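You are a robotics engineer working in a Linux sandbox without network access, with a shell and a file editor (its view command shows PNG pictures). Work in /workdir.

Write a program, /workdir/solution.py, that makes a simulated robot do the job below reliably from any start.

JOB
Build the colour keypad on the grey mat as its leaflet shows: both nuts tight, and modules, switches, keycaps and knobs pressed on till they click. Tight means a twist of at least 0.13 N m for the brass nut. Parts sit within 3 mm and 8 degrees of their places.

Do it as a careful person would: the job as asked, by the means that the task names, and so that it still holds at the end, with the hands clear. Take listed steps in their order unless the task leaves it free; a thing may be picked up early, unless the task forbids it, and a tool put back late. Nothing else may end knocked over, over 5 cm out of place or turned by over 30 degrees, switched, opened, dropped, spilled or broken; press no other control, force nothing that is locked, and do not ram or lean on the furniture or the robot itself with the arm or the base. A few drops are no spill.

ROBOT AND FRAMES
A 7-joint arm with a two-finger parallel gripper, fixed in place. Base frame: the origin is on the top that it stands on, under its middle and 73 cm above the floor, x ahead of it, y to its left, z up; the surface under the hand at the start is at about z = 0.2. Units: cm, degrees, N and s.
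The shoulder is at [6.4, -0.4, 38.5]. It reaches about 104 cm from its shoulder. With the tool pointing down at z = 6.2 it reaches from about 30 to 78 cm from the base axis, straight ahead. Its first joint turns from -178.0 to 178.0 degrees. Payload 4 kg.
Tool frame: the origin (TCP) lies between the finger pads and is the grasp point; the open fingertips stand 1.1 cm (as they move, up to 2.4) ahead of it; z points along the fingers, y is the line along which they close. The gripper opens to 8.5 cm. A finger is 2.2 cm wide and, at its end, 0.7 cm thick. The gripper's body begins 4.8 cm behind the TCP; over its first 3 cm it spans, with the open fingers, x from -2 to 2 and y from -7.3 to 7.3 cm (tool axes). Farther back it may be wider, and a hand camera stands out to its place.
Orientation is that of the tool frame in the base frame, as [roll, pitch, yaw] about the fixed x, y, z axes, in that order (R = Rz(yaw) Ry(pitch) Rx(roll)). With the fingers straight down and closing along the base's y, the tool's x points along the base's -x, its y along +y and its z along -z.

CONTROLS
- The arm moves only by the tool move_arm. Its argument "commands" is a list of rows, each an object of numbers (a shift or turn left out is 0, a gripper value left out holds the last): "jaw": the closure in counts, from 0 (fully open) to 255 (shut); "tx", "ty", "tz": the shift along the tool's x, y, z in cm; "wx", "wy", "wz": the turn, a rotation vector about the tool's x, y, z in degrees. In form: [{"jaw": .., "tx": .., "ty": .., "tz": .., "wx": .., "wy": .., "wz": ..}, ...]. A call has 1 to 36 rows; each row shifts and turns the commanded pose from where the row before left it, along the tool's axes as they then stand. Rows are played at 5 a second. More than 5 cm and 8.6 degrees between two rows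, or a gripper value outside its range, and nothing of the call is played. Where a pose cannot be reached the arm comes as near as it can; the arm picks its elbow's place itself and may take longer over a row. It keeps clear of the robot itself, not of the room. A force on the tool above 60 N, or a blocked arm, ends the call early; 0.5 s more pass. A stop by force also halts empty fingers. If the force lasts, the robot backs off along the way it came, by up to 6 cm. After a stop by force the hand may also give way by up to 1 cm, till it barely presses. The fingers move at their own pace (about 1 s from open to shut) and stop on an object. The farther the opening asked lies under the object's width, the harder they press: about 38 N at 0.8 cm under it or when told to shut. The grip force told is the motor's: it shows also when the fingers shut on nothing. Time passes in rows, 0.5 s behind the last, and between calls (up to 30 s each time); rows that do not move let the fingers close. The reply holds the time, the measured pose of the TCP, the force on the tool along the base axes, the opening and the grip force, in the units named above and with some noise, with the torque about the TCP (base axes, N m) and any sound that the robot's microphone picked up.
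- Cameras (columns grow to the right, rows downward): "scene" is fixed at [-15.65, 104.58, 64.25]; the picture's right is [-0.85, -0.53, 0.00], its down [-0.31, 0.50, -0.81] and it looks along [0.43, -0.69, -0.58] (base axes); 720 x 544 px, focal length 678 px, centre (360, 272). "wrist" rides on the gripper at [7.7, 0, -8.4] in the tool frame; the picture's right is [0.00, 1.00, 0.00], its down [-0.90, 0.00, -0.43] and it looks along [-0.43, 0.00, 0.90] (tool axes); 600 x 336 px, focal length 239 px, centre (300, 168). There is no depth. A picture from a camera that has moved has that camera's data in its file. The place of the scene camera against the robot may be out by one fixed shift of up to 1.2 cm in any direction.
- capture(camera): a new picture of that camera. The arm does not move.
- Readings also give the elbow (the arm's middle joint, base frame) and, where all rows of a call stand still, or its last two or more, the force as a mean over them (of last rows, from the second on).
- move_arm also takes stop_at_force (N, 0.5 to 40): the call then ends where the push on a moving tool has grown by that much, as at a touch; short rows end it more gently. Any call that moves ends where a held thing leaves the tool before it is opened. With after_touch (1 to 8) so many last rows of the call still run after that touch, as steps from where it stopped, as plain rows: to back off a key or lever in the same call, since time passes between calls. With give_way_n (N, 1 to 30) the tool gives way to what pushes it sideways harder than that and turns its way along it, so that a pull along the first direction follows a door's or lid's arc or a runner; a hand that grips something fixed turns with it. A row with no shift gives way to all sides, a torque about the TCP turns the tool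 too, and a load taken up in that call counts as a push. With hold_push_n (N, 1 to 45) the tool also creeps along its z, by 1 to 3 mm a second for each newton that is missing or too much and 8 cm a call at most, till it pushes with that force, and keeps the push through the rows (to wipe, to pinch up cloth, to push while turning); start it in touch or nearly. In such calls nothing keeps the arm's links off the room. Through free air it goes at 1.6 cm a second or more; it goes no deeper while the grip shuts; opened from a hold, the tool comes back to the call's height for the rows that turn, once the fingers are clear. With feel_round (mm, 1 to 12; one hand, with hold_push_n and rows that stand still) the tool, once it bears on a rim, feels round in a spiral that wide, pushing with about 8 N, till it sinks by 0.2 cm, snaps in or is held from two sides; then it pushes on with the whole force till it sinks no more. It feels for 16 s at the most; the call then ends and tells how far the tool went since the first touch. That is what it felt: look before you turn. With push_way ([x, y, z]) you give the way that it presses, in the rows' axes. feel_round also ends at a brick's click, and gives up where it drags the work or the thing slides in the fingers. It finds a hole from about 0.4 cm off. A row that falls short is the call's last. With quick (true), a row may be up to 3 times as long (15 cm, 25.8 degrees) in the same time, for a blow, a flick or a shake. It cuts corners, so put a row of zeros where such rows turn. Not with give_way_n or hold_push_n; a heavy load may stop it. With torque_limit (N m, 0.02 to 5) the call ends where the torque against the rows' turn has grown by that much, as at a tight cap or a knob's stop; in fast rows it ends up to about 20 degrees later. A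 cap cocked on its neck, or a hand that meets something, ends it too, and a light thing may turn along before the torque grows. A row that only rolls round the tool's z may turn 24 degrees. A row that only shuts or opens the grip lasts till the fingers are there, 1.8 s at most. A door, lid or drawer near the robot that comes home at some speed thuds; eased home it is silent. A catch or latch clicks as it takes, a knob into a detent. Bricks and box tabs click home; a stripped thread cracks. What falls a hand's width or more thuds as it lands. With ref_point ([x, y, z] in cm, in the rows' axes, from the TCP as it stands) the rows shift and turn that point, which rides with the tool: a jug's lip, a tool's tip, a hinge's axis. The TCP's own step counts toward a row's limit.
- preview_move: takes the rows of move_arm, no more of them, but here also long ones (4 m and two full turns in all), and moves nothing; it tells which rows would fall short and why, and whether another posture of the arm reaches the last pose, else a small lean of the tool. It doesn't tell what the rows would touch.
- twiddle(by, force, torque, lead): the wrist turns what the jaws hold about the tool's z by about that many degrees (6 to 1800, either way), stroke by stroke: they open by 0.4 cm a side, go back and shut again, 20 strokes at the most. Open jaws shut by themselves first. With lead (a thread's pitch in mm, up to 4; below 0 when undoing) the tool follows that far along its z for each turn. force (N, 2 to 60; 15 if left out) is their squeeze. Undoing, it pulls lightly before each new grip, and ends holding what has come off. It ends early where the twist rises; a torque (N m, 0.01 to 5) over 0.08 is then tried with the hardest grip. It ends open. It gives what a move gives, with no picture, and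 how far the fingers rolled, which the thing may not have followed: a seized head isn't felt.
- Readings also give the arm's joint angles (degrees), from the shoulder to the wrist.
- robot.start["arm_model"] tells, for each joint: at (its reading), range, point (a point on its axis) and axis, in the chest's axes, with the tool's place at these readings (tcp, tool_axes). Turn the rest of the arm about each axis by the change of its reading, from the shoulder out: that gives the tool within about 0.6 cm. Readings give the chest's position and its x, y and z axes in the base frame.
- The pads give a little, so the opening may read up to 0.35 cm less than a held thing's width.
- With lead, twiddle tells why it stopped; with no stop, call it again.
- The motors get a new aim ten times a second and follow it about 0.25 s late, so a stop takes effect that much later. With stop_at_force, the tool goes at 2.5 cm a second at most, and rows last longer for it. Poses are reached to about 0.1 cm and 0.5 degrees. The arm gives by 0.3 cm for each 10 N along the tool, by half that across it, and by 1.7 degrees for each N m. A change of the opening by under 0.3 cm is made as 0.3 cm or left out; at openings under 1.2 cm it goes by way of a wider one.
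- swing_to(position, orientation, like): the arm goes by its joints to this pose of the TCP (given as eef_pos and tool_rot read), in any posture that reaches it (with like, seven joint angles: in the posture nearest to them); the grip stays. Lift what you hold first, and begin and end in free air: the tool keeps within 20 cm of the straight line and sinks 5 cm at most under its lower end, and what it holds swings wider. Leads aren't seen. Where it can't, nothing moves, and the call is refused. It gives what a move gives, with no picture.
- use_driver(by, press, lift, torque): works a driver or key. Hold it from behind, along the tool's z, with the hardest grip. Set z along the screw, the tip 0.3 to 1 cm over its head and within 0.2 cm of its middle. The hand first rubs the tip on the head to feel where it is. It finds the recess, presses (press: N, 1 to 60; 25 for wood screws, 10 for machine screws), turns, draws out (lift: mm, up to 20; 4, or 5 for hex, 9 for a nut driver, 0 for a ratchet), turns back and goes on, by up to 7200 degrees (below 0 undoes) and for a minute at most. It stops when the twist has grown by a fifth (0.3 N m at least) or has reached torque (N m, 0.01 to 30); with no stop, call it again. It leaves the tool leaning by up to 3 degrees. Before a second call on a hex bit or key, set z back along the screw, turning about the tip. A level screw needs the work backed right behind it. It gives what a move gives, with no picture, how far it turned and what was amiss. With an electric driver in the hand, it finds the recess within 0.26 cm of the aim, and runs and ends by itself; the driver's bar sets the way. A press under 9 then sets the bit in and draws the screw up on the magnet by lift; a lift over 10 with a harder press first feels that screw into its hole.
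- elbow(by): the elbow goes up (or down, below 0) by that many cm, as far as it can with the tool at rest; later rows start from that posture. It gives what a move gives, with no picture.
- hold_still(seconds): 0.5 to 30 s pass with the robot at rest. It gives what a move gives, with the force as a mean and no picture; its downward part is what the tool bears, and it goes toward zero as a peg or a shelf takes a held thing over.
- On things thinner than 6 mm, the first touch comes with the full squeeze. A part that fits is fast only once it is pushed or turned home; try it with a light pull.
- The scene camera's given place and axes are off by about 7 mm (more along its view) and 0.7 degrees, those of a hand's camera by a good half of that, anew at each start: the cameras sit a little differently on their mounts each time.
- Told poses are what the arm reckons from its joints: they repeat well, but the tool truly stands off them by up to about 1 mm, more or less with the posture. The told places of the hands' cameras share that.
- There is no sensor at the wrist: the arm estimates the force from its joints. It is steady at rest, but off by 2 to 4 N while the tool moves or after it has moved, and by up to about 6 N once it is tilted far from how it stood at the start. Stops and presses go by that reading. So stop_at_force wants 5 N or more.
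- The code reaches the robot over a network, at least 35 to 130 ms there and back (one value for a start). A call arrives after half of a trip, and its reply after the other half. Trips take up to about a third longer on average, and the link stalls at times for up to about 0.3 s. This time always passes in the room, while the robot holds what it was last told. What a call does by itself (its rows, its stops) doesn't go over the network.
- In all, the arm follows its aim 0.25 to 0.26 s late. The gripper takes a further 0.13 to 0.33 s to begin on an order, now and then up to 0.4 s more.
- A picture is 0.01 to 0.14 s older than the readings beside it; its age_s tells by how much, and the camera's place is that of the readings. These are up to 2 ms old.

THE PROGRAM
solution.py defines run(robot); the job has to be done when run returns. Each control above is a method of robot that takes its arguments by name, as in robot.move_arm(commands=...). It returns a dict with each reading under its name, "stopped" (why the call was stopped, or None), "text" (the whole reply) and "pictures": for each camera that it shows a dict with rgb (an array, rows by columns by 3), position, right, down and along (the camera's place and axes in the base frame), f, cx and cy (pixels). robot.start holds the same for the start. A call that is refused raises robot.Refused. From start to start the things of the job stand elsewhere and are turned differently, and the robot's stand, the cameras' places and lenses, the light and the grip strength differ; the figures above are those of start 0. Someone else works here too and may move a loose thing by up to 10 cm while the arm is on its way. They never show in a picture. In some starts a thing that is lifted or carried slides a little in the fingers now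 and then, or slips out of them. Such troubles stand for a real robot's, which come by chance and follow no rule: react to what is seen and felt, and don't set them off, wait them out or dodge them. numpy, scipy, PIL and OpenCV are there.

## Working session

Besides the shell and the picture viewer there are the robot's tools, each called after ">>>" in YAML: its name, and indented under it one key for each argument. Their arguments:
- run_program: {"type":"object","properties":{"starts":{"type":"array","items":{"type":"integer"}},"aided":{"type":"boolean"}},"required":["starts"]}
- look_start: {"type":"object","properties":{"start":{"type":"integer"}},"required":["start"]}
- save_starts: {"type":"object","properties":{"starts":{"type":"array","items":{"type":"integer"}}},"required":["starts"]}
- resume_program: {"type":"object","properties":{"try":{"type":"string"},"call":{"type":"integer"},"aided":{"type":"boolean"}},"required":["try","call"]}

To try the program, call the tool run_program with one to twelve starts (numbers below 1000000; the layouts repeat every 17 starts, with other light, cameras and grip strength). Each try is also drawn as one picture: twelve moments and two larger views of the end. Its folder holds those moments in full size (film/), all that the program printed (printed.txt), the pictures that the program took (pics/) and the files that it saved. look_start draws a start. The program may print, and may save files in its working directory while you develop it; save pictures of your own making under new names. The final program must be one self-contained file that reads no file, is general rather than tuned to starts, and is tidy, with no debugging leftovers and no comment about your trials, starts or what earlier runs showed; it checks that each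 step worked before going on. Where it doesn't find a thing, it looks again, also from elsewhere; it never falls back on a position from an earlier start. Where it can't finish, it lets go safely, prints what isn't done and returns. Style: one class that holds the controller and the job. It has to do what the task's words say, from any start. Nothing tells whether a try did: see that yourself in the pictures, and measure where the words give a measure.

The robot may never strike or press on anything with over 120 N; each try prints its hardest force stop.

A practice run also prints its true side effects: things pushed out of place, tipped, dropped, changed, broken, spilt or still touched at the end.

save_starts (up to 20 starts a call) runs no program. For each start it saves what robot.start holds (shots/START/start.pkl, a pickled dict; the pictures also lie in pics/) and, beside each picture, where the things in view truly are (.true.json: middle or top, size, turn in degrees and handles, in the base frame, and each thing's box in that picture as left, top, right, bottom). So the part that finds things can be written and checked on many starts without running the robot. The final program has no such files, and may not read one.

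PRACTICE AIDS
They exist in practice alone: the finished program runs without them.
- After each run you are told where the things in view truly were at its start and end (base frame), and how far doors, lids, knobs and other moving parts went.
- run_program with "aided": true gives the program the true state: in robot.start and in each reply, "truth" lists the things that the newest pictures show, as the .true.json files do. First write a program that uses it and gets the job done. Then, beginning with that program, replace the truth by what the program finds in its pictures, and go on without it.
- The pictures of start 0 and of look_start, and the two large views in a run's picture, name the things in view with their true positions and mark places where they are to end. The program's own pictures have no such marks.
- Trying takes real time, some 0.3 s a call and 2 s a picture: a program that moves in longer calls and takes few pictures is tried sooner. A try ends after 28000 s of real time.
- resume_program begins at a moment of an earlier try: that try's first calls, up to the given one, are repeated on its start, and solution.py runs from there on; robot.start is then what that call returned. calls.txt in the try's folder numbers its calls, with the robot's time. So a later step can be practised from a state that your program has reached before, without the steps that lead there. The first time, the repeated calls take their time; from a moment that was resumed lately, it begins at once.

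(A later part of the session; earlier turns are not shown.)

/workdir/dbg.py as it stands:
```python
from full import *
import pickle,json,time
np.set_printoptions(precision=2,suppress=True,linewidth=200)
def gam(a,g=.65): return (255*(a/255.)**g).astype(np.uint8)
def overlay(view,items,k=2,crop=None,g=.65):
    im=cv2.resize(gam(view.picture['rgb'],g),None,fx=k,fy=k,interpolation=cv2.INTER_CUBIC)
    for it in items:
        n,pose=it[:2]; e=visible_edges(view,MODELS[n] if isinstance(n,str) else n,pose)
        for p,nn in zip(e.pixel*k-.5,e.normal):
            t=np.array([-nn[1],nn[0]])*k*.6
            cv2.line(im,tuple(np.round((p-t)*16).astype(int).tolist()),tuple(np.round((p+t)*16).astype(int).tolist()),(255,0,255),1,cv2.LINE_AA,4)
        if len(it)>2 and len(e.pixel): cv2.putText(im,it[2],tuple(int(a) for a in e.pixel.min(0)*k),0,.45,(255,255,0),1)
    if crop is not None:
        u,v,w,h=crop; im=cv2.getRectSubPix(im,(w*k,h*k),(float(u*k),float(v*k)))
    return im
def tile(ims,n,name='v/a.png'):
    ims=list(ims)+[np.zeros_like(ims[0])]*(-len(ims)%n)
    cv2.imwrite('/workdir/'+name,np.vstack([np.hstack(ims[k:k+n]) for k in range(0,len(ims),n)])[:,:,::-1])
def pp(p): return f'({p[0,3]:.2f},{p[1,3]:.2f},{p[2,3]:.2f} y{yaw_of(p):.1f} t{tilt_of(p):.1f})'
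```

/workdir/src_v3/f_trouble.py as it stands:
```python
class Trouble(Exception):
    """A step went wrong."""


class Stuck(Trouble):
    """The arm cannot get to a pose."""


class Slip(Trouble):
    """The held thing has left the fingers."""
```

```bash
cd /workdir; cat src/e_reach.py src/f_trouble.py src/g_controller.py src/h_survey.py
```

```text
# ------------------------------------------------------------------------------------ arm and room

SHOULDER = np.array([6.0, 0.0, 38.5])
UPPER_ARM, FOREARM, HAND_LENGTH = 42.1, 31.4, 30.95
STRETCH = (27.0, 72.0)
STAND = [block("dark", 24, 35, 6, 10.5, 0, 3.5), block("dark", 21, 14, 0, 45, 0.5),
         block("dark", 14, 14, 10, 90, -5.5, 17)]
ROBOT_SOLIDS = [block("dark", 24, 35, 6, 10.5, 0, 3.5), drum("dark", 12, 0, 6), drum("dark", 9, 10, 45)]
LEAFLET = shift(0, 17.8, -MAT_TOP) @ turn(x=60)
LEAFLET_BULK = [block("dark", 42.6, 33, -30, 0.2, 0, 15.5)]
OTHER_LEAFLET = [block("dark", 50, 36, -30, 0.8, -59, 16)]
MAT_HALF = np.array([27.5, 16.0])
OTHER_KIT = [block("dark", 13.2, 22, 0, 5.5, -38.4, -3), block("dark", 51, 30, 0, 15, -64.5, 1)]
SURVEY = (-18, -3.5, 11), (-22, 0, 22)
SEARCHES = [((-22, -6, 14), (-26, -9, 9, 26)), ((-28, -14, 2, 20), (-32, -16, 0, 16, 32)),
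            ((-25, -17, -9, 0, 9, 17), (-28, -14, 0, 14, 28))]
HOVER = 6.3
LEANS = (-40, 60)
TIGHT, NUT_PITCH, THREAD = 0.17, 0.7, 2100
JAW_OPENINGS = ((0.0, 0.48, 1.12, 1.84, 2.52, 3.52, 5.24, 6.84, 8.52), (255, 240, 220, 200, 180, 150, 100, 50, 0))


def upright(position, heading):
    """The tool pose with the fingers straight down and the camera's side toward the heading."""
    return frame(*position, heading) @ turn(x=180)


def heading_of(tool):
    return np.degrees(np.arctan2(tool[0, 1], -tool[1, 1]))


def wrist_of(tool):
    """The middle of the wrist, from the shoulder."""
    return tool[:3, 3] - HAND_LENGTH * tool[:3, 2] - SHOULDER


def bearing_of(tool):
    wrist = wrist_of(tool)
    return np.degrees(np.arctan2(wrist[1], wrist[0]))


def outward_at(point):
    """The heading away from the robot."""
    return np.degrees(np.arctan2(point[1], point[0] - SHOULDER[0]))


def in_reach(tool):
    wrist = wrist_of(tool)
    return STRETCH[0] <= norm(wrist) <= STRETCH[1] and norm(wrist[:2]) > 22


def natural_joints(tool, roll):
    """Roughly the joint angles for a tool pose with the elbow straight up and the forearm unturned."""
    wrist = wrist_of(tool)
    elbow = np.arccos(np.clip((wrist @ wrist - UPPER_ARM ** 2 - FOREARM ** 2) / (2 * UPPER_ARM * FOREARM), -1, 1))
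    shoulder = np.arctan2(norm(wrist[:2]), wrist[2]) - np.arctan2(
        FOREARM * np.sin(elbow), UPPER_ARM + FOREARM * np.cos(elbow))
    hand = np.pi - np.arctan2(tool[:2, 2] @ unit(wrist[:2]), -tool[2, 2])
    return np.degrees([0, shoulder, 0, elbow, 0, hand - shoulder - elbow, 0]) + [bearing_of(tool), 0, 0, 0, 0, 0, roll]


def lean_of(tool):
    return 180 - tilt_of(tool)


def leaned(tool, pivot, axis, angle):
    return shift(*pivot) @ turn(*(axis * angle)) @ shift(*-np.asarray(pivot)) @ tool


def backed(tool, distance):
    return tool @ shift(z=-distance)


def nearest_on(way, pose):
    """The pose nearest to a given one on the straight pieces between some poses."""
    def offset(other):
        step = inverse(pose) @ other
        return np.r_[step[:3, 3], rotation_vector(step) / 10]

    offsets = np.array([offset(other) for other in way])
    steps = np.diff(offsets, axis=0)
    shares = np.clip(-np.sum(offsets[:-1] * steps, 1) / np.maximum(np.sum(steps ** 2, 1), 1e-12), 0, 1)
    index = norm(offsets[:-1] + shares[:, None] * steps, axis=1).argmin()
    step = inverse(way[index]) @ way[index + 1]
    return way[index] @ shift(*(step[:3, 3] * shares[index])) @ turn(*(rotation_vector(step) * shares[index]))


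def squared(grip):
    """A part's pose in the tool frame once the fingers have centred it and turned its faces flat against them."""
    across = np.sign(grip[1, 1]) * np.array([0.0, 1.0, 0.0])
    swing = np.cross(grip[:3, 1], across)
    middle = carry(grip, (0, 0, 0.7))
    swing = np.degrees(np.arcsin(min(norm(swing), 1))) * unit(swing)
    return shift(middle[0], 0, middle[2]) @ turn(*swing) @ shift(*-middle) @ grip


def seated(pose, seat):
    error = inverse(seat) @ pose
    return norm(error[:3, 3]) < 0.45 and norm(rotation_vector(error)) < 2.5


def righting_cost(tip, lean):
    """How awkward it is to take a toppled part at some lean of the hand, and then to tip it up by one side."""
    afters = [lean + tip] if abs(tip) < 135 else [lean - 90, lean + 90]
    return min(1.5 * abs(after - np.clip(after, *LEANS)) + (lean ** 2 + after ** 2) / 200 for after in afters)


def finger_depth(tool, opening):
    """The height of the fingertips' lowest corner."""
    return carry(tool, oblong(2.2, opening + 1.4, fingertip(opening)))[:, 2].min()


def strung(outlines, count):
    """Points strung evenly along the sides of some outlines."""
    return np.vstack([outline + share * (np.roll(outline, 1, 0) - outline)
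                      for outline in outlines for share in np.arange(count) / count])


@cache
def hand_points(opening):
    """Points on the outside of the fingers, the gripper, the camera and the wrist, in the tool frame."""
    tip, half = fingertip(opening), opening / 2
    fingers = [oblong(2.2, thick, tip - back, 0, side * (half + thick / 2))
               for side in (-1, 1) for back, thick in ((0, 0.7), (0.8, 0.75), (2.2, 1.3))]
    body = [oblong(3.2, 2.2, tip - 4.0, 0, side * (half + 1.1)) for side in (-1, 1)]
    body += [oblong(4, 2 * max(half + 3.1, 5.5), z) for z in (-4.0, -7.8)]
    body += [oblong(4, 4.5, z, 8.2) for z in (-7.5, -12)] + [oblong(4, 4.5, -13, -8)]
    body += [disc(4.8, z)[::2] for z in (-9, -15, -22, -30)]
    return np.vstack([strung(fingers, 5), strung(body, 2)])


def bulk_points(thing):
    """Points on the outside of a thing, in its own frame."""
    return np.vstack([strung(body.levels, 5 if norm(body.high - body.low) < 8 else 30) for body in thing.bulk])


def distances(points, pose, solids):
    """The signed distance of each point from the nearest of the boxes round some solids."""
    low, high = np.array([body.low for body in solids]), np.array([body.high for body in solids])
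    outside = np.abs(carry(inverse(pose), points)[:, None] - (low + high) / 2) - (high - low) / 2
    return (norm(outside.clip(0), axis=2) + outside.max(2).clip(max=0)).min(1)


class Trouble(Exception):
    """Something went wrong that another try may put right."""


class Stuck(Trouble):
    """The arm cannot get to a pose."""


class Missing(Trouble):
    """A thing is nowhere to be found."""


class KeypadBuilder:
    """Drives the arm and builds the keypad."""

    def __init__(self, robot):
        self.robot = robot
        self.state = robot.start
        self.aim = self.tool()
        self.opening = self.state["grip_width"]
        self.mount = inverse(self.aim) @ told_camera(robot.start["pictures"]["wrist"])
        self.neutral = neutral_colour(robot.start["pictures"]["wrist"]["rgb"])
        self.mat = None
        self.leaflet = None
        self.things = []
        self.held = None
        self.fallen = None
        self.clicked = False
        self.keypad = None
        self.done = []

    # ---- moving

    def tool(self):
        pose = shift(*self.state["eef_pos"])
        pose[:3, :3] = Rotation.from_euler("xyz", self.state["tool_rot"], degrees=True).as_matrix()
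        return pose

    @property
    def roll(self):
        """How far the wrist stands rolled from its middle."""
        joints, tool = self.state["joint angles"], self.tool()
        return joints[4] + joints[6] + wrap(heading_of(tool) - bearing_of(tool) - joints[4] - joints[6])

    def call(self, control, **arguments):
        try:
            self.state = getattr(self.robot, control)(**arguments)
        except self.robot.Refused as refusal:
            raise Stuck(f"{control} was refused: {refusal}") from refusal
        self.clicked |= "snap" in str(self.state.get("heard"))

    def rows_along(self, path):
        rows = []
        for start, end in zip([self.aim, *path], path):
            step = inverse(start) @ end
            rows.append(dict(zip(("tx", "ty", "tz", "wx", "wy", "wz"),
                                 np.r_[step[:3, 3], rotation_vector(step)].tolist())))
        return rows

    def play(self, path, opening=None, **options):
        """Moves through a list of poses; tells whether it came to the end without a stop."""
        for first in range(0, len(path), 36):
            piece = path[first:first + 36]
            rows = self.rows_along(piece)
            if opening is not None:
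                self.opening = opening
                rows[0]["jaw"] = float(np.interp(opening, *JAW_OPENINGS))
            self.call("move_arm", commands=rows, **options)
            stopped = self.state["stopped"] or any("out of reach" in name for name in self.state)
            if "hold_push_n" in options or norm(self.tool()[:3, 3] - piece[-1][:3, 3]) > 1.0 and not stopped:
                self.aim = self.tool()
            elif stopped:
                on_line = "row's line" in self.state["text"]
                self.aim = nearest_on([self.aim, *piece], self.tool()) if on_line else self.tool()
            else:
                self.aim = piece[-1]
            self.check_hold()
            if stopped:
                return False
        return True

    def check_hold(self):
        if self.held and (self.state["grip_width"] < PARTS[self.held.kind].width - 0.7
                          or "left the tool" in (self.state["stopped"] or "")):
            self.fallen, self.held = self.held, None
            self.fallen.pose = self.tool() @ self.fallen.grip
            raise Trouble(f"the {self.fallen.kind} slipped out of the fingers")

    def swing(self, goal, like):
        """Goes by the joints to a pose, in the posture nearest to some joint angles; tells whether it could."""
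        try:
            self.call("swing_to", position=goal[:3, 3].tolist(), like=[float(angle) for angle in like],
                      orientation=Rotation.from_matrix(goal[:3, :3]).as_euler("xyz", degrees=True).tolist())
        except Stuck:
            return False
        self.aim = self.tool() if self.state["stopped"] else goal
        self.check_hold()
        return not self.state["stopped"]

    def align(self, goal, within=0.035, lever=1.0):
        """Makes the last short way to a pose in free air, as exactly as the arm can; lever weighs the turn."""
        for _ in range(2):
            self.swing(goal, self.state["joint angles"])
            error = inverse(goal) @ self.tool()
            if norm(error[:2, 3]) + lever * abs(error[1, 0]) < within:
                break

    def rise_to(self, height):
        return self.aim[2, 3] >= height or self.glide(shift(z=height - self.aim[2, 3]) @ self.aim)

    def untwist(self):
        """Turns the elbow and the forearm back where they have drifted round."""
        joints = self.state["joint angles"]
        if max(abs(joints[2]), abs(joints[4])) > 48 and lean_of(self.aim) < 20 and self.rise_to(HOVER + 7):
            self.swing(self.aim, natural_joints(self.aim, np.clip(self.roll, -170, 170)))

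    def regroup(self):
        """Brings the arm from wherever it has stuck to an easy posture over the mat."""
        home = upright(carry(self.mat, (0, -3, 24)), 0)
        home = upright(home[:3, 3], bearing_of(home))
        for _ in range(4):
            if self.rise_to(HOVER + 14):
                self.swing(home, natural_joints(home, 0))
                return
            self.play(self.line(self.aim, upright(home[:3, 3], heading_of(self.aim)))[:2])

    def can_follow(self, path):
        """Whether the arm says that it can go along a path."""
        path = [path[index] for index in np.linspace(0, len(path) - 1, min(len(path), 36)).astype(int)]
        try:
            return "every row is in reach" in self.robot.preview_move(commands=self.rows_along(path))["text"]
        except self.robot.Refused:
            return False

    def roll_at(self, goal):
        """How far the wrist would stand rolled from its middle at a pose."""
        roll = wrap(heading_of(goal) - bearing_of(goal))
        other = roll - np.sign(roll) * 360
        return other if abs(other) < 190 and abs(other - self.roll) < abs(roll - self.roll) else roll

    def line(self, start, goal, stride=4.5, sweep=None):
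        """Poses on the straight way between two poses; sweep is the turn about the vertical."""
        first, last = heading_of(start), heading_of(goal)
        sweep = wrap(last - first) if sweep is None else sweep
        lean = rotation_vector(inverse(turn(z=-first) @ start) @ turn(z=-last) @ goal)
        way = goal[:3, 3] - start[:3, 3]
        count = int(max(1, np.ceil(norm(way) / stride), np.ceil((abs(sweep) + norm(lean)) / 8)))
        return [nudged(start, np.r_[way * share, 0, 0, sweep * share]) @ turn(*(lean * share))
                for share in np.arange(1, count + 1) / count]

    def glide(self, goal, opening=None, stride=4.5, rest=0, **options):
        return self.play(self.line(self.aim, goal, stride) + [goal] * rest, opening, **options)

    def route(self, goal, height):
        """Up to a height of the TCP, across within reach, and down to the goal."""
        def raised(pose):
            return shift(z=max(0.0, height - pose[2, 3])) @ pose
        sweep = self.roll_at(goal) - self.roll + wrap(bearing_of(goal) - bearing_of(self.aim))
        sweep += wrap(heading_of(goal) - heading_of(self.aim) - sweep)
        across = self.line(raised(self.aim), raised(goal), 4.0, sweep)
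        for index, pose in enumerate(across[:-1]):
            wrist = wrist_of(pose)
            radius = np.sqrt(max(np.clip(norm(wrist), *STRETCH) ** 2 - wrist[2] ** 2, 22 ** 2))
            across[index] = shift(*(unit(wrist[:2]) * radius - wrist[:2])) @ pose
        path = [self.aim]
        for pose in [raised(self.aim), *across, goal]:
            if not np.allclose(pose, path[-1], atol=1e-4):
                path += self.line(path[-1], pose, 4.9)
        return path[1:]

    def clear_route(self, goal, opening):
        """The lowest route to a pose that clears everything."""
        lowest = HOVER + fingertip(opening) * min(-goal[2, 2], -self.aim[2, 2])
        routes = []
        for height in (lowest, lowest + 4, lowest + 9, lowest + 16):
            path = self.route(goal, height)
            room = min((self.room(pose, self.opening) for pose in path if pose[2, 3] > lowest - 0.01), default=9)
            routes.append((room, path))
            if room > 1.0:
                break
        return max(routes, key=lambda entry: entry[0])[1]

    def can_reach(self, tool):
        """Whether a pose can be come at and left along the fingers; only a far lean puts that in doubt."""
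        if lean_of(tool) < 22:
            return True
        self.untwist()
        return self.can_follow(self.clear_route(backed(tool, 6), self.opening) + [backed(tool, 3), tool])

    def safe_stretch(self, path):
        """How many poses of a path can be played before a straight wrist might flip over."""
        rolls = np.unwrap([heading_of(pose) - bearing_of(pose) for pose in [self.aim, *path]], period=360)
        straight = [abs(natural_joints(pose, 0)[5]) < 28 for pose in path]
< truncated lines 337-457 >

    def survey(self, rows, columns):
        heading, views = yaw_of(self.mat) + 90, []
        for index, across in enumerate(rows):
            for along in columns[::(-1) ** index]:
                views.append(self.look_at(carry(self.mat, (along, across, 0)), 23, [heading, heading + 180]))
        return [view for view in views if view]

    def search(self, views, kind, middle, within, heights):
        """The likeliest pose of a large part that lies at one of some heights, or None."""
        found = max((scan(views, OUTLINES[kind], z, middle, within, 3.5, range(0, PARTS[kind].period, 2))
                     for z in heights), key=lambda entry: entry.score)
        return refine_long(views, MODELS[kind], found.pose).pose if found.score > PARTS[kind].chance else None

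    def calibrate_camera(self, plate, far_views):
        """Finds how the wrist camera sits, from near and far views of the plate; gives the plate's pose."""
        radial = outward_at(plate[:3, 3])
        views = [self.look_at(carry(plate, (along, 0, 0.3)), 18.5, [radial + heading], pitch)
                 for along, heading, pitch in ((-4, -100, 0), (-4, 0, 20), (4, 0, -12), (4, 100, 0))]
        views = [view for view in views if view]
        if len(views) < 3:
            return None
        rough = calibrate(views, self.mount, plate, 1.0, [plate_in_view(view, plate) for view in views])
        level = RACK_TOP if rough.plate[2, 3] > 0.7 else MAT_TOP
        fit = calibrate(views, rough.mount, shift(z=level - rough.plate[2, 3]) @ rough.plate, 1e-3)
        if fit.support < 0.4:
            return None
        for view in far_views:
            view.camera = view.tool @ fit.mount
            if refine([view], MODELS["plate"], fit.plate).support > 0.45:
                views.append(view)
        fit = calibrate(views, fit.mount, fit.plate, 1e-3)
        self.mount = fit.mount
        return fit.plate

    def take_stock(self):
        overview = self.find_mat()
        for rows, columns in [SURVEY, *SEARCHES[:2]]:
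            views = self.survey(rows, columns)
            plate = self.search(views, "plate", self.mat[:2, 3], 36, [RACK_TOP])
            if plate is not None and (plate := self.calibrate_camera(plate, views)) is not None:
                break
        else:
            raise Missing("the plate was not found")
        for view in [overview, *views]:
            view.camera = view.tool @ self.mount
        self.take_mat(refine_long([overview], MODELS["mat"], self.mat, 1.6, 1.2).pose)
        self.take_mat(refine(views, MODELS["mat"], self.mat).pose)
        self.leaflet = refine_long([overview, *views], MODELS["leaflet"], self.leaflet, 4.4, 0.8).pose
        self.things = [Thing("plate", plate)]
        for kind, heights in (("board", [RACK_TOP, MAT_TOP]), ("base", [MAT_TOP]), ("rack", [MAT_TOP])):
            middle, within = (self.mat[:2, 3], 11) if kind == "rack" else (self.mat[:2, 3], 38)
            pose = self.search([self.behind(view, self.things) for view in views], kind, middle, within, heights)
            if pose is not None:
                self.things.append(Thing(kind, pose))
        for view in views:
            self.note_parts(view, middle_of_view(view), 24)
        for thing in self.things:
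            thing.sure = thing.kind not in SMALL or thing.merit > 0.15 and not self.on_the_edge(thing)

    def on_our_side(self, point):
        """Whether a point lies where this kit's parts can: not under the robot, the leaflet or the other kit."""
        along, across, _ = carry(inverse(self.mat), point)
        other_kit = along < -31 and -17 < across < 17
        leaflets = min(distances([point], pose, solids)[0] for pose, solids in self.fixtures()[1::2]) < 0.3
        return not other_kit and not leaflets and norm(point[:2]) > 13 and abs(along) < 45 and -36 < across < 28

    def on_the_edge(self, thing):
        """Whether a small part lies so near the mat's edge that it may stand askew."""
        return abs((np.abs(carry(inverse(self.mat), thing.middle)[:2]) - MAT_HALF).max()) < 1.6

    def past(self, view, things):
        """The view with what the robot and some things hide left out."""
        view = self.behind(view, things)
        view.blockers.append((np.eye(4), ROBOT_SOLIDS))
        return view

    def note_parts(self, view, middle, within):
        """Adds what a view shows of upright small parts round a point to the evidence for each of them."""
        view = self.past(view, [thing for thing in self.things if not thing.plain])
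        marks = [mark for mark in blobs(view, middle, within + 1.5) if self.on_our_side(mark.point)]
        fits = []
        for mark in marks:
            for kind in SMALL:
                if norm(mark.colour[1:] - PARTS[kind].hue) < 0.42:
                    poses = [frame(*mark.point[:2], self.floor_at(mark.point), yaw)
                             for yaw in range(0, PARTS[kind].period, 10 if PARTS[kind].period > 15 else 15)]
                    fits.append(locate(view, kind, poses, max(PARTS[kind].width / 2.4, 1.0)))
        for thing in self.things:
            if thing.plain and norm(thing.pose[:2, 3] - middle[:2]) < within:
                fits.append(locate(view, thing.kind, [thing.pose @ turn(z=yaw) for yaw in (-8, 0, 8)], 0.5))
        fits = sorted((fit for fit in fits if fit and fit.score > 0.2), key=lambda fit: -fit.score)
        for fit in fits:
            fit.merit = max(fit.score - PARTS[fit.kind].chance, -0.03)
        for fit in fits:
            if any(other.kind not in KEYS and other.kind != fit.kind and apart(other.pose, fit.pose) < 1.7
                   and other.merit > (0 if fit.kind in KEYS else max(fit.merit, 0)) for other in fits):
                fit.merit = -0.15
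        kept = []
        for thing in self.things:
            if thing.plain:
                same = [fit for fit in fits if fit.kind == thing.kind and apart(fit.pose, thing.pose) < 1.2]
                fits = [fit for fit in fits if fit not in same]
                if same:
                    thing.merit += same[0].merit
                    thing.pose, thing.score = same[0].pose, same[0].score
                elif norm(thing.pose[:2, 3] - middle[:2]) < within and in_sight(
                        view, carry(thing.pose, oblong(2, 2, 0.9))).all():
                    if all(norm(mark.point[:2] - thing.pose[:2, 3]) > 1.7 for mark in marks):
                        continue
                    thing.merit, thing.score = thing.merit - 0.2, 0.0
            if not thing.plain or thing.merit > 0:
                kept.append(thing)
        for fit in fits:
            if fit.merit > 0 and not any(
                    fit.kind == thing.kind and apart(fit.pose, thing.pose) < 1.2 for thing in kept):
                kept.append(fit)
        self.things = kept

    # ---- finding what has moved or fallen

    def namesakes(self, thing):
        """A thing and every other guess at what lies in its place."""
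        return [other for other in self.things if other is thing or thing.kind in SMALL and other.kind in SMALL
                and norm(other.middle[:2] - thing.middle[:2]) < 1.5]

    def forget(self, things):
        self.things = [thing for thing in self.things if thing not in things]

    def levels_at(self, point):
        """The heights of the surfaces that a small part near a point may lie on."""
        tops = [carry(thing.pose, body.high)[2] for thing in self.things if thing.kind not in SMALL
                for body in thing.bulk if body.high[0] - body.low[0] > 10 or body.high[1] - body.low[1] > 10
                if np.all(np.abs(carry(inverse(thing.pose), point) - (body.low + body.high) / 2)[:2]
                          < (body.high - body.low)[:2] / 2 + 1.2)]
        return [self.floor_at(point), *sorted(tops)[-2:]]

    def views_round(self, point, distance=17.5):
        """Views of a point, aslant from three sides."""
        if self.opening < 4:
            self.set_opening(4.0)
        turns = (-110, 0, 110) if self.roll < 0 else (110, 0, -110)
        views = [self.look_at(point, distance, outward_at(point) + heading * np.array([1, 0.6, 1.3]), 0, 24)
                 for heading in turns]
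        return [view for view in views if view]

    def examine(self, thing):
        """Finds from close by how a small part lies; tells whether it is there and of its kind."""
        views = [self.past(view, []) for view in self.views_round(thing.middle)]
        spots = [np.append(thing.middle[:2], level) for level in self.levels_at(thing.middle)]
        fits = [fit_from_all_sides(views, thing.kind, poses) for spot in spots for poses in rest_poses(thing.kind, spot)]
        fits += [fit_from_all_sides(views, kind, rest_poses(kind, spots[0])[0]) for kind in SMALL
                 if kind != thing.kind and norm(np.subtract(PARTS[kind].hue, PARTS[thing.kind].hue)) < 0.3]
        best = max(fits, key=lambda fit: fit.score)
        self.trace("examined", thing.kind, len(views), " ".join(f"{f.kind[:2]}{tip_of(f.pose):.0f}:{f.score:.2f}" for f in fits), best.pose)
        if len(views) < 2 or best.score < 0.41:
            return False
        found = best.kind == thing.kind
        if found:
            thing.pose, thing.score, thing.merit, best = best.pose, best.score, 1.0, thing
        best.sure = found
        self.forget(self.namesakes(best))
        self.things.append(best)
        return found

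    def seek(self, kind, views, point, within):
        """Examines the unknown objects that some views show round a point, till one proves to be a small part."""
        hiding = [thing for thing in self.things if thing.kind not in SMALL and norm(PARTS[kind].hue) < 0.45]
        known = [thing.middle for thing in self.things if thing.sure and thing.kind in SMALL]
        known += [carry(self.keypad.pose, step.seat[:3, 3]) for step in self.done if step.kind == kind]

        def unknown(spot):
            return all(norm(spot[:2] - place[:2]) > 1.4 for place in known)

        suspects = []
        for view in (self.past(view, hiding) for view in views):
            for mark in blobs(view, middle_of_view(view), 24):
                if norm(mark.colour[1:] - PARTS[kind].hue) < 0.42 and self.on_our_side(mark.point) \
                        and norm(mark.point[:2] - point[:2]) < within and unknown(mark.point):
                    poses = sum(rest_poses(kind, np.append(mark.point[:2], self.floor_at(mark.point))), [])
                    if fit := locate(view, kind, poses, 1.2):
                        suspects.append((borne_out(view, MODELS[kind], fit.pose), fit))
        suspects.sort(key=lambda entry: norm(entry[1].middle - point) / 100 - entry[0])
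        self.trace("suspects", kind, " ".join(f"{score:.2f}@{fit.middle[0]:.0f},{fit.middle[1]:.0f}" for score, fit in suspects[:14]))
        looked = 0
        for score, suspect in suspects:
            if score > 0.3 and looked < 4 and unknown(suspect.middle):
                known.append(suspect.middle)
                looked += 1
                if self.examine(suspect):
                    return True
        return False

    def views_over(self, point):
        views = [self.look_at(np.append(point[:2], 0), 24, outward_at(point) + np.array([heading, heading + 180]))
                 for heading in (-60, 60)]
        return [view for view in views if view]

    def find_fallen(self, thing, within):
        """Finds a large part near its last pose, even where it leans on something; tells whether it did."""
        self.forget([thing])
        point, kind = np.append(thing.pose[:2, 3], 1), thing.kind
        above = self.look_at(point, 30, yaw_of(thing.pose) + np.array([90, -90, 0, 180]))
        if above is None:
            return False
        views, fits = [above, *self.views_round(point, 25)], []
        for view in (above, self.behind(above, [other for other in self.things if other.kind in ("base", "plate")])):
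            found = max((scan([view], OUTLINES[kind], z, point[:2], within, 3.5, range(0, PARTS[kind].period, 2))
                         for z in (MAT_TOP, RACK_TOP, 2.4)), key=lambda entry: entry.score)
            fits.append(fit_fallen(views, kind, shift(z=MAT_TOP - found.pose[2, 3]) @ found.pose))
        fit = max(fits, key=lambda entry: entry.support)
        self.trace("fallen", kind, [round(entry.support, 2) for entry in fits], fit.pose)
        if fit.support < 0.3:
            return False
        thing.pose = fit.pose
        for level in (MAT_TOP, RACK_TOP):
            if tilt_of(fit.pose) < 2 and abs(fit.pose[2, 3] - level) < 0.25:
                thing.pose = refine(views, MODELS[kind], frame(*fit.pose[:2, 3], level, yaw_of(fit.pose))).pose
        self.things.append(thing)
        return True

    def look_again(self, thing):
        """Looks round the place where a thing was expected but has not been found."""
        self.forget([thing])
        if thing.kind in SMALL:
            for view in self.views_over(thing.middle):
                self.note_parts(view, thing.middle, 14)
        else:
            self.find_fallen(thing, 12)

    def look_for_fallen(self):
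        """Lets what has left the fingers come to rest, and looks for it where it fell."""
        thing, self.fallen = self.fallen, None
        self.call("hold_still", seconds=1.5)
        self.rise_to(self.aim[2, 3] + 5)
        if thing.kind in SMALL:
            self.seek(thing.kind, self.views_over(thing.middle), thing.middle, 22)
        elif not self.find_fallen(thing, 10) and thing is self.keypad:
            self.keypad = self.find("base")

    def candidates(self, kind):
        """The likely places of a kind of part, the surest first."""
        def lead(thing):
            return thing.merit - max((other.merit for other in self.namesakes(thing) if other is not thing), default=0)
        return sorted((thing for thing in self.things if thing.kind == kind and lead(thing) > 0),
                      key=lambda thing: -lead(thing))

    def find(self, kind):
        """A part of a kind; where none is known, the table is searched, wider and from other places each time."""
        for rows, columns in SEARCHES:
            if self.candidates(kind):
                break
            self.trace("search", kind)
            views = self.survey(rows, columns)
            if kind in SMALL:
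                for view in views:
                    self.note_parts(view, middle_of_view(view), 24)
                if not self.candidates(kind):
                    self.seek(kind, views, self.mat[:3, 3], 99)
            else:
                pose = self.search([self.behind(view, self.things) for view in views], kind, self.mat[:2, 3], 38,
                                   [RACK_TOP, MAT_TOP])
                if pose is not None:
                    self.things.append(Thing(kind, pose))
        if not self.candidates(kind):
            raise Missing(f"the {kind} was not found")
        return self.candidates(kind)[0]
```

```bash
cd /workdir; cat src/i_hand.py src/z_run.py
```

```text
    # ---- picking up and putting down

    def grasp_options(self, thing, yaw):
        """Ways to take a thing that is to end at some yaw on the keypad, the handiest first."""
        entry, small, options = PARTS[thing.kind], thing.kind in SMALL, []
        grips = [0.1] if small and self.on_the_edge(thing) else {entry.grip, max(entry.grip, 0.05)}
        for spin in range(0, 360, min(entry.period, 180)):
            pose = thing.pose @ turn(z=spin)
            if small and abs(pose[2, 1]) > 0.1:
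                continue
            later = abs(self.roll_at(upright(self.keypad.pose[:3, 3], yaw + spin))) if entry.period == 360 else 0
            for grip, along in product(grips, [0] if small else np.arange(-10, 10.1, 0.5)):
                centre = thing.middle if small and thing.toppled else carry(pose, (along, 0, grip + 0.5))
                axes = turn(z=yaw_of(pose)) if small else shift(*-pose[:3, 3]) @ pose
                straight = shift(*centre) @ axes @ shift(z=fingertip(entry.width) - 0.5) @ turn(x=180)
                for lean in range(LEANS[0], LEANS[1] + 1, 5) if small else range(-30, 31, 5):
                    tool = leaned(straight, centre, straight[:3, 1], lean)
                    sunk = self.floor_at(centre) + 0.05 - finger_depth(tool, entry.width)
                    tool = backed(tool, max(0, sunk) / -tool[2, 2])
                    if not in_reach(tool) or not in_reach(backed(tool, 5)):
                        continue
                    roll = abs(self.roll_at(tool))
                    if small and thing.toppled:
                        cost = righting_cost(tip_of(pose), lean) + roll / 10
                    else:
                        cost = 0.5 * abs(lean) + 8 * bool(lean) + 2 * abs(along) + max(roll, later) / 60
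                    cost += 20 * max(0, grip - entry.grip)
                    if roll < 190 - 1.5 * abs(lean):
                        options += [SimpleNamespace(tool=tool, opening=min(entry.width + 2 * gap, 8.5), spin=spin,
                                                    lean=lean, along=along, cost=cost + extra)
                                    for gap, extra in ((0.7, 0), (0.35, 3))]
        return sorted(options, key=lambda option: option.cost)

    def plan_grasp(self, thing):
        """The handiest way to take a thing that keeps the hand clear of the others, or None."""
        ignore, tight = self.namesakes(thing), []
        for option in self.grasp_options(thing, yaw_of(self.keypad.pose))[:400]:
            option.room = min(self.room(backed(option.tool, back), option.opening, ignore) - 0.1 * back
                              for back in (0, 1.2, 2.5, 5))
            if option.room > 0.25 and self.can_reach(option.tool):
                return option
            if -0.1 < option.room <= 0.25:
                tight.append(option)
        tight.sort(key=lambda option: -option.room)
        return next((option for option in tight if self.can_reach(option.tool)), None)

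    def approach(self, tool, opening=None):
        """Goes to where the fingertips wait over a pose, and looks."""
        tips = carry(tool, (0, 0, fingertip(self.opening if opening is None else opening)))
        self.travel(backed(tool, max(HOVER - tips[2], 2.0) / -tool[2, 2]), opening)
        return self.look()

    def close_in(self, goal, force=9.0, stride=0.5):
        """Goes straight to a pose, feeling for anything in the way; tells whether it got there."""
        return self.glide(goal, stride=stride, rest=1, stop_at_force=force)

    def set_opening(self, opening):
        self.play([self.aim], opening)

    def check_place(self, thing, view, examined):
        """Corrects a thing's pose by a view; tells whether it is still there."""
        shape = MODELS[thing.kind]
        if examined:
            thing.pose = refine([view], shape, thing.pose, reaches=(2.5, 2, 1.5)).pose
            return borne_out(view, shape, thing.pose) > 0.3
        if thing.kind in SMALL:
            self.note_parts(view, thing.pose[:3, 3], 6.5)
            return thing in self.things and thing.score > PARTS[thing.kind].chance - 0.05
        fit = refine_long([view], shape, thing.pose)
        self.trace("check", thing.kind, fit.support, inverse(thing.pose) @ fit.pose)
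        if fit.support > 0.3:
            thing.pose = fit.pose
            self.note_parts(view, thing.pose[:3, 3], 9)
        return fit.support > 0.3

    def pick_up(self, thing):
        """Takes a thing and lifts it clear; gives the grasp used, or None if the thing was not as expected."""
        entry, examined = PARTS[thing.kind], False
        for _ in range(4):
            if thing.kind in SMALL and not (examined or thing.sure and thing.plain):
                if not (examined := self.examine(thing)):
                    return None
            plan = self.plan_grasp(thing)
            if plan is None:
                raise Trouble(f"there is no room to take the {thing.kind}")
            before = thing.pose
            if not self.check_place(thing, self.approach(plan.tool, plan.opening), examined):
                if examined or thing.kind not in SMALL or thing not in self.things:
                    return None
                thing.sure = False
                continue
            thing.pose = nearest_twin(thing.kind, thing.pose, before)
            plan.tool = thing.pose @ inverse(before) @ plan.tool
            room = min(self.room(backed(plan.tool, back), plan.opening, self.namesakes(thing)) for back in (0, 2))
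            if apart(thing.pose, before) < 0.8 and norm(rotation_vector(inverse(before) @ thing.pose)) < 8 \
                    and room > min(plan.room, 0.25) - 0.15:
                break
        else:
            return None
        self.trace("grasp", thing.kind, thing.pose, thing.score, thing.merit, plan.lean, plan.along, plan.room)
        above = self.aim
        self.glide(backed(plan.tool, 2.2))
        arrived = self.close_in(plan.tool)
        if arrived:
            self.set_opening(0.0 if entry.width < 2.5 else entry.width - 1.5)
        if not arrived or abs(self.state["grip_width"] - entry.width + 0.1) > 0.4:
            self.set_opening(plan.opening)
            self.glide(above)
            return None
        pose = thing.pose @ turn(z=plan.spin if entry.period < 180 else 0)
        thing.grip = squared(inverse(self.tool()) @ pose)
        self.forget(self.namesakes(thing))
        self.held = thing
        self.glide(backed(self.aim, norm(above[:3, 3] - self.aim[:3, 3])), stride=1.5)
        return plan

    def release(self, rise=4.0):
        """Opens the fingers a little and draws them back."""
        width, self.held = self.state["grip_width"], None
        self.set_opening(min(width + (0.7 if width < 5 else 1.3), 8.5))
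        self.glide(backed(self.aim, rise), rest=2)

    def tool_for(self, pose):
        """The tool pose that puts the held thing down at a pose, with the fingers just off the table."""
        goal = pose @ inverse(self.held.grip)
        depth = finger_depth(goal, self.state["grip_width"])
        return shift(z=max(0.03, self.floor_at(pose[:3, 3]) + 0.05 - depth)) @ goal

    def put_at(self, pose):
        thing, goal = self.held, self.tool_for(pose)
        self.trace("set down", thing.kind, pose, lean_of(goal))
        self.travel(shift(z=1.5) @ goal, rest=0)
        self.close_in(goal, 6.0 + lean_of(goal) / 15, 0.3)
        thing.pose, thing.merit, thing.sure = pose, 1.0, tilt_of(pose) < 1
        self.things.append(thing)
        self.release()

    def set_down(self, poses):
        """Puts the held thing down at the first of some poses that the hand can get to."""
        for pose in poses:
            goal = self.tool_for(pose)
            ways = [shift(z=1.5) @ goal] + [backed(goal, back) for back in (0, 2.5, 5)]
            if all(map(in_reach, ways)) and abs(self.roll_at(goal)) < 165 - 1.5 * lean_of(goal) and all(
                    self.room(way, self.state["grip_width"] + 1) > 0.4 for way in ways) and self.can_reach(goal):
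                self.put_at(pose)
                return
        raise Trouble(f"there is no room to put the {self.held.kind} down")

    def free_poses(self, tips):
        """Poses for the held part on free spots of the mat, by its tip first and then by nearness to the hand."""
        thing = self.held
        spots = carry(self.mat, [(along, across, 0) for along in range(-24, 25, 2) for across in range(-13, 14, 2)])
        radii, room = norm(spots[:, :2] - SHOULDER[:2], axis=1), self.clearances(spots + UP)
        cost = norm(spots - self.aim[:3, 3], axis=1) + 30 * (3.5 - room).clip(0) + 99 * (np.abs(radii - 49) > 17)
        for tip in tips:
            tool = turn(y=tip) @ inverse(thing.grip)
            if tool[2, 2] < 0 and LEANS[0] - 1 < np.degrees(np.arcsin(tool[2, 0])) < LEANS[1] + 1:
                roomy = (3 * np.abs(radii - 48) + 10 * (7 - room).clip(0)) * (abs(tip) > 45)
                for spot in spots[np.argsort(cost + roomy)][:60]:
                    poses = [resting(thing.kind, spot, yaw, tip) for yaw in range(0, 360, 20)]
                    yield from sorted(poses, key=lambda pose: abs(self.roll_at(pose @ inverse(thing.grip))))[:8]

    def put_aside(self):
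        """Puts the held small part down as nearly upright as the hand can."""
        self.set_down(self.free_poses((0, 10, -10, 20, -20, 90, -90, 105, -105, 180)))

    def empty_hand(self):
        """Puts down what the hand still holds: a small part on a free spot, a large one where it came from."""
        if self.held and self.held.kind in SMALL:
            self.rise_to(self.aim[2, 3] + 3)
            self.put_aside()
        elif self.held:
            self.put_at(self.held.pose)

    def fetch(self, kind):
        """Takes a part so that it hangs straight under the fingers."""
        for _ in range(10):
            thing = self.find(kind)
            plan = self.pick_up(thing)
            if plan is None:
                self.trace("missed", kind, thing.pose, thing.score)
                self.look_again(thing)
            elif kind in SMALL and (plan.lean or thing.toppled or self.on_the_edge(thing)):
                self.put_aside()
            else:
                return
        raise Trouble(f"the {kind} could not be taken")



def run(robot):
    KeypadBuilder(robot).build()
```

```bash
cd /workdir; cat src/j_keypad.py; cat dev.py
```

```text
    # ---- the keypad

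    def fit_keypad(self, views):
        """Corrects the keypad's pose by some views; tells whether they show it near where it was thought to be."""
        top = STEPS[min(max(len(self.done) - 1, 0), 2)]
        cover = SimpleNamespace(pose=self.keypad.pose, bulk=[
            body for step in self.done[3:] for body in moved(PARTS[step.kind].bulk, step.seat)])
        fit = refine_long([self.behind(view, [cover]) for view in views], MODELS[top.kind], self.keypad.pose @ top.seat)
        self.trace("keypad", fit.support, inverse(self.keypad.pose) @ fit.pose @ inverse(top.seat))
        if fit.support > 0.25:
            self.keypad.pose = fit.pose @ inverse(top.seat)
        return fit.support > 0.25

    def measure_keypad(self):
        for _ in range(3):
            yaw = yaw_of(self.keypad.pose)
            headings = sorted((yaw - 90, yaw + 90), key=lambda heading: abs(
                self.roll_at(upright(self.keypad.pose[:3, 3], heading))))
            views = [self.look_at(carry(self.keypad.pose, (along, 0, 1)), 17, headings, 0) for along in (-5, 5)]
            if self.fit_keypad([view for view in views if view]):
                return
            top = STEPS[min(max(len(self.done) - 1, 0), 2)]
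            pose = self.search(self.survey(*SURVEY), top.kind, self.keypad.pose[:2, 3], 20, [MAT_TOP + top.seat[2, 3]])
            if pose is not None:
                self.keypad.pose = pose @ inverse(top.seat)
        raise Missing("the keypad was not found")

    def suits_keypad(self, pose, margin):
        """Whether the keypad would lie wholly on the mat, with both studs where the hand can stand over them."""
        corners = carry(inverse(self.mat) @ pose, oblong(25, 7, 0))[:, :2]
        radii = norm(carry(pose, [(x, 0, 0) for x in STUDS])[:, :2] - SHOULDER[:2], axis=1)
        return (abs(pose[2, 3] - MAT_TOP) < 0.1 and tilt_of(pose) < 1 and np.all(np.abs(corners) < MAT_HALF - margin)
                and np.all(np.abs(radii - 49.5) < 21.5 - 2 * margin))

    def keypad_spot(self):
        """The best place on the mat for the keypad, and the small parts that lie in its way."""
        others = [thing for thing in self.things if thing is not self.keypad]
        outlines = [carry(thing.pose, bulk_points(thing)) * [1, 1, 0] + UP for thing in others]
        points, firsts = np.vstack(outlines), np.cumsum([0] + [len(outline) for outline in outlines[:-1]])
        best = None
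        for along, across, yaw in product(range(-15, 16), np.arange(-11.5, 12, 0.5), (0, -15, 15)):
            pose = self.mat @ frame(along, across, 0, yaw)
            if self.suits_keypad(pose, 0.7):
                gaps = np.minimum.reduceat(distances(points, pose, PARTS["base"].bulk[:1]), firsts)
                near = [thing for thing, gap in zip(others, gaps) if gap < (1.0 if thing.kind in SMALL else 1.8)]
                cost = (sum(20 if thing.kind in SMALL else 1000 for thing in near) + abs(yaw) / 5
                        + 0.2 * apart(pose, self.keypad.pose) + 2 * np.sum((2.5 - gaps).clip(0, 1.5)))
                if best is None or cost < best[0]:
                    best = cost, pose, near
        if best is None or best[0] >= 1000:
            raise Trouble("there is no room for the keypad on the mat")
        return best[1:]

    def clear_away(self, thing, spot):
        """Moves a small part to a free place outside a spot that is kept for the keypad."""
        if self.pick_up(thing):
            kept = Thing("base", spot)
            self.things.append(kept)
            try:
                self.put_aside()
            finally:
                self.forget([kept])
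        else:
            self.look_again(thing)

    def lay_out_keypad(self):
        """Sees to it that the keypad lies on the mat and within reach."""
        for _ in range(10):
            if self.suits_keypad(self.keypad.pose, 0.0):
                return
            spot, in_the_way = self.keypad_spot()
            self.trace("spot", inverse(self.mat) @ spot, [thing.kind for thing in in_the_way])
            if in_the_way:
                self.clear_away(in_the_way[0], spot)
                continue
            if self.pick_up(self.keypad):
                turns = (0, 180) if not self.done[1:] else (0,)
                self.set_down(sorted((spot @ turn(z=spin) for spin in turns), key=lambda pose: abs(
                    self.roll_at(pose @ inverse(self.keypad.grip)) - self.roll)))
            self.measure_keypad()
        raise Trouble("the base could not be laid on the mat")

    # ---- fitting the parts

    def goal_for(self, step):
        """The tool pose that brings the held part to its seat; of two, the one whose camera sees more of the keypad."""
        def cost(goal):
            inward = goal[:3, 0] @ (self.keypad.pose[:3, 3] + self.keypad.pose[:3, 0] * 2 - goal[:3, 3]) > 0
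            return abs(self.roll_at(goal)) - 60 * inward
        spins = (0,) if PARTS[step.kind].period == 360 else (0, 180)
        return min((self.keypad.pose @ step.seat @ turn(z=spin) @ inverse(self.held.grip) for spin in spins), key=cost)

    def height_over(self, goal):
        return self.tool()[2, 3] - goal[2, 3]

    def correct_grip(self, view):
        """Finds how the held board or plate sits in the fingers."""
        thing, bare = self.held, SimpleNamespace(**{**vars(view), "blockers": view.blockers[:1]})
        fit = max((refine([bare], MODELS[thing.kind], view.tool @ shift(along) @ thing.grip, IN_HAND,
                          axes=view.tool[:3, :3]) for along in (0, -0.4, 0.4, -0.8, 0.8)), key=lambda fit: fit.support)
        grip = inverse(view.tool) @ fit.pose
        self.trace("in hand", thing.kind, fit.support, grip[:3, 3] - thing.grip[:3, 3],
                   rotation_vector(grip @ inverse(thing.grip)))
        if fit.support < 0.35:
            raise Trouble(f"the {thing.kind} has shifted in the fingers")
        thing.grip = grip

    def line_up(self, step, offset=np.eye(4)):
        """Brings the held part exactly over its seat, just clear of the keypad; gives the tool's pose when seated."""
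        goal, large = self.goal_for(step), step.kind not in SMALL
        if large:
            side = np.sign(carry(inverse(goal), self.aim[:3, 3])[1])
            self.travel(shift(z=4) @ goal @ shift(y=8 * side))
        else:
            self.travel(shift(z=3) @ goal)
        view, before = self.look(), self.keypad.pose
        if large:
            self.correct_grip(view)
        if not self.fit_keypad([view]) or apart(before, self.keypad.pose) > (0.2 if large else 1.0):
            self.measure_keypad()
        elif large:
            self.keypad.pose = before
        if not self.suits_keypad(self.keypad.pose, -0.3):
            raise Trouble("the keypad has been moved off its place")
        goal = self.goal_for(step) @ offset
        ready = shift(z=PARTS[step.kind].entry + 0.3) @ goal
        if apart(self.aim, ready) > 1.2:
            self.travel(shift(z=1.0) @ ready, rest=0)
        if not self.close_in(ready, 6.0):
            raise Trouble(f"the {step.kind} met something over its place")
        self.align(ready, *((0.05, 10) if large else ()))
        return goal

    def lay_on(self, step):
        """Lowers the board or the plate over the studs."""
        thing, loose = self.held, max(0.1, -0.05 - PARTS[step.kind].grip)
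        for along, across in ((0, 0), (0, 0), (0.09, 0), (-0.09, 0), (0, 0.09), (0, -0.09)):
            goal = self.line_up(step, shift(along, across))
            self.close_in(shift(z=loose) @ goal, 6.0, 0.15)
            self.trace("lowered", self.height_over(goal))
            if self.height_over(goal) < loose + 0.3:
                break
            self.glide(shift(z=4) @ goal)
            self.measure_keypad()
        else:
            raise Trouble(f"the {step.kind} did not go over the studs")
        self.release(5.0)
        view, seat = self.look(), self.keypad.pose @ step.seat
        fit = refine([view], MODELS[step.kind], seat, FREE)
        self.trace("laid", fit.support, inverse(seat) @ fit.pose)
        thing.pose = seat
        if not (fit.support > 0.3 and seated(fit.pose, seat) or self.find_fallen(thing, 6) and seated(thing.pose, seat)):
            raise Trouble(f"the {step.kind} does not lie flat in its place")
        self.forget([thing])
        self.keypad.pose = refine([view], MODELS[step.kind], seat).pose @ inverse(step.seat)

    def twiddle(self, by, torque):
        """Turns the nut; gives how far the fingers rolled, and whether the twist stopped them."""
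        self.call("twiddle", by=by, force=15, torque=torque, lead=NUT_PITCH if by > 0 else -NUT_PITCH)
        self.aim, self.opening = self.tool(), self.state["grip_width"]
        return abs(self.state["fingers rolled"]), "twist" in (self.state["stopped"] or "")

    def tighten(self):
        """Turns the nut till it is tight; gives the angle that took, or None if it never gets tight."""
        total, firm = 0.0, 0
        for _ in range(14):
            rolled, stopped = self.twiddle(40 if firm else 1800, TIGHT + 0.02 * bool(firm))
            total, firm = total + rolled, firm + 1 if stopped else 0
            if firm > 3 or firm > 1 and rolled < 5:
                return total
            if total > 1.6 * THREAD:
                break
        return None

    def screw_on(self, step):
        """Starts a nut on its stud, and turns it till it is tight."""
        nut, goal = self.held, self.line_up(step)
        self.close_in(goal, 5.0, 0.08)
        self.trace("touch", self.height_over(goal))
        if self.height_over(goal) > 0.6:
            self.play([self.aim] * 5, hold_push_n=8, feel_round=3)
            self.trace("felt", self.height_over(goal))
        if self.height_over(goal) > 0.6:
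            raise Trouble("the nut did not go onto its stud")
        self.play([self.aim @ turn(z=20 * count) for count in range(1, 5)], hold_push_n=5)
        self.held = None
        turned = self.tighten()
        self.trace("turned", turned, self.height_over(goal))
        if turned is None or turned < 0.6 * THREAD:
            for _ in range(4):
                self.twiddle(-900, 2 * TIGHT)
                if self.state["gripper_force"] > 5:
                    break
            self.set_opening(0.0)
            self.held = nut
            self.check_hold()
            raise Trouble("the nut did not run down its thread")
        self.glide(backed(self.aim, 4))

    def press_on(self, step):
        """Presses a part home till it clicks."""
        goal, self.clicked = self.line_up(step), False
        self.close_in(shift(z=-0.1) @ goal, 5.0, 0.08)
        self.trace("touch", self.height_over(goal))
        pushes = [{"hold_push_n": 22}, {"hold_push_n": 30}, {"hold_push_n": 26, "feel_round": 3}]
        for options in pushes[::-1] if self.height_over(goal) > 0.33 else pushes:
            if not self.clicked:
                self.play([self.aim] * 6, **options)
                self.trace("pressed", self.clicked, self.height_over(goal))
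        self.play([self.aim] * 3, hold_push_n=2)
        if not self.clicked:
            raise Trouble(f"the {step.kind} did not click home")
        self.release()

    def attempt(self, step):
        if self.fallen:
            self.look_for_fallen()
        self.empty_hand()
        self.lay_out_keypad()
        if step.kind == "base":
            self.measure_keypad()
            if self.keypad.pose[:3, 0] @ self.mat[:3, 0] < 0:
                self.keypad.pose = self.keypad.pose @ turn(z=180)
            return
        self.fetch(step.kind)
        {"board": self.lay_on, "plate": self.lay_on, "nut": self.screw_on}.get(step.kind, self.press_on)(step)
        self.keypad.bulk = self.keypad.bulk + moved(PARTS[step.kind].bulk, step.seat)

    def fit(self, step):
        """Does a step of the leaflet, and tries again where that goes wrong."""
        for tries_left in range(7, -1, -1):
            try:
                self.attempt(step)
            except Trouble as trouble:
                self.trace("TROUBLE", trouble)
                if isinstance(trouble, Missing) or not tries_left:
                    raise
            else:
                self.done.append(step)
                return

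    def withdraw(self):
        """Lets go of anything still held, on the table if need be, and takes the hand clear."""
        with suppress(Trouble):
            self.empty_hand()
        with suppress(Trouble):
            if self.held:
                self.close_in(shift(z=-self.aim[2, 3]) @ self.aim, 6.0)
                self.release()
        with suppress(Trouble):
            self.rise_to(HOVER + 12)

    def trace(self, *values):
        pass

    def build(self):
        try:
            self.take_stock()
            self.keypad = self.find("base")
            for step in STEPS:
                self.fit(step)
        except Trouble as trouble:
            print(f"Stopped: {trouble}. Not done: {', '.join(step.kind for step in STEPS[len(self.done):])}.")
        self.withdraw()
import sys,os,traceback; sys.path.insert(0,'/workdir')
from dbg import *
from devrec import Rec
def fmt(v):
    if isinstance(v,np.ndarray): return pp(v) if v.shape==(4,4) else str(v)
    if isinstance(v,(float,np.floating)): return f'{v:.2f}'
    return str(v)
class Dev(KeypadBuilder):
    short=False
    def trace(s,*a): s.robot.P('>',*map(fmt,a))
    def truths(s,word): return [(t['centre'],t['yaw'],t['tilt'],t['foot_top_z']) for t in s.robot.truth or [] if word in t['name']]
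    def fit(s,step):
        pickle.dump({k:v for k,v in vars(s).items() if k not in('robot','state')},open(f'st_{s.robot.n}.pkl','wb'))
        s.robot.P('=====',len(s.done),step.kind,'call',s.robot.n)
        if not s.done: s.robot.P(' '.join(k+':'+','.join(f'{t.merit*10:.0f}' for t in s.things if t.kind==k) for k in SMALL))
        try: super().fit(step)
        except Trouble as e:
            if len(s.done)<3: raise
            print('SKIP',len(s.done),step.kind,e); s.done.append(step)
            if s.held: s.release()
    def look_for_fallen(s):
        thing=s.fallen; s.slips=getattr(s,'slips',[])+[thing.kind]
        super().look_for_fallen(); s.trace('truth',s.truths(thing.kind))
    def tighten(s):
        if s.short: s.twiddle(100,TIGHT); return THREAD
        return super().tighten()
def main(robot,cls=Dev):
    r=Rec(robot); b=cls(r)
    try: b.build()
    except Exception: r.P(traceback.format_exc()); print('CRASH',traceback.format_exc()[-300:])
    print('done',len(b.done),'slips',getattr(b,'slips',[]))
```

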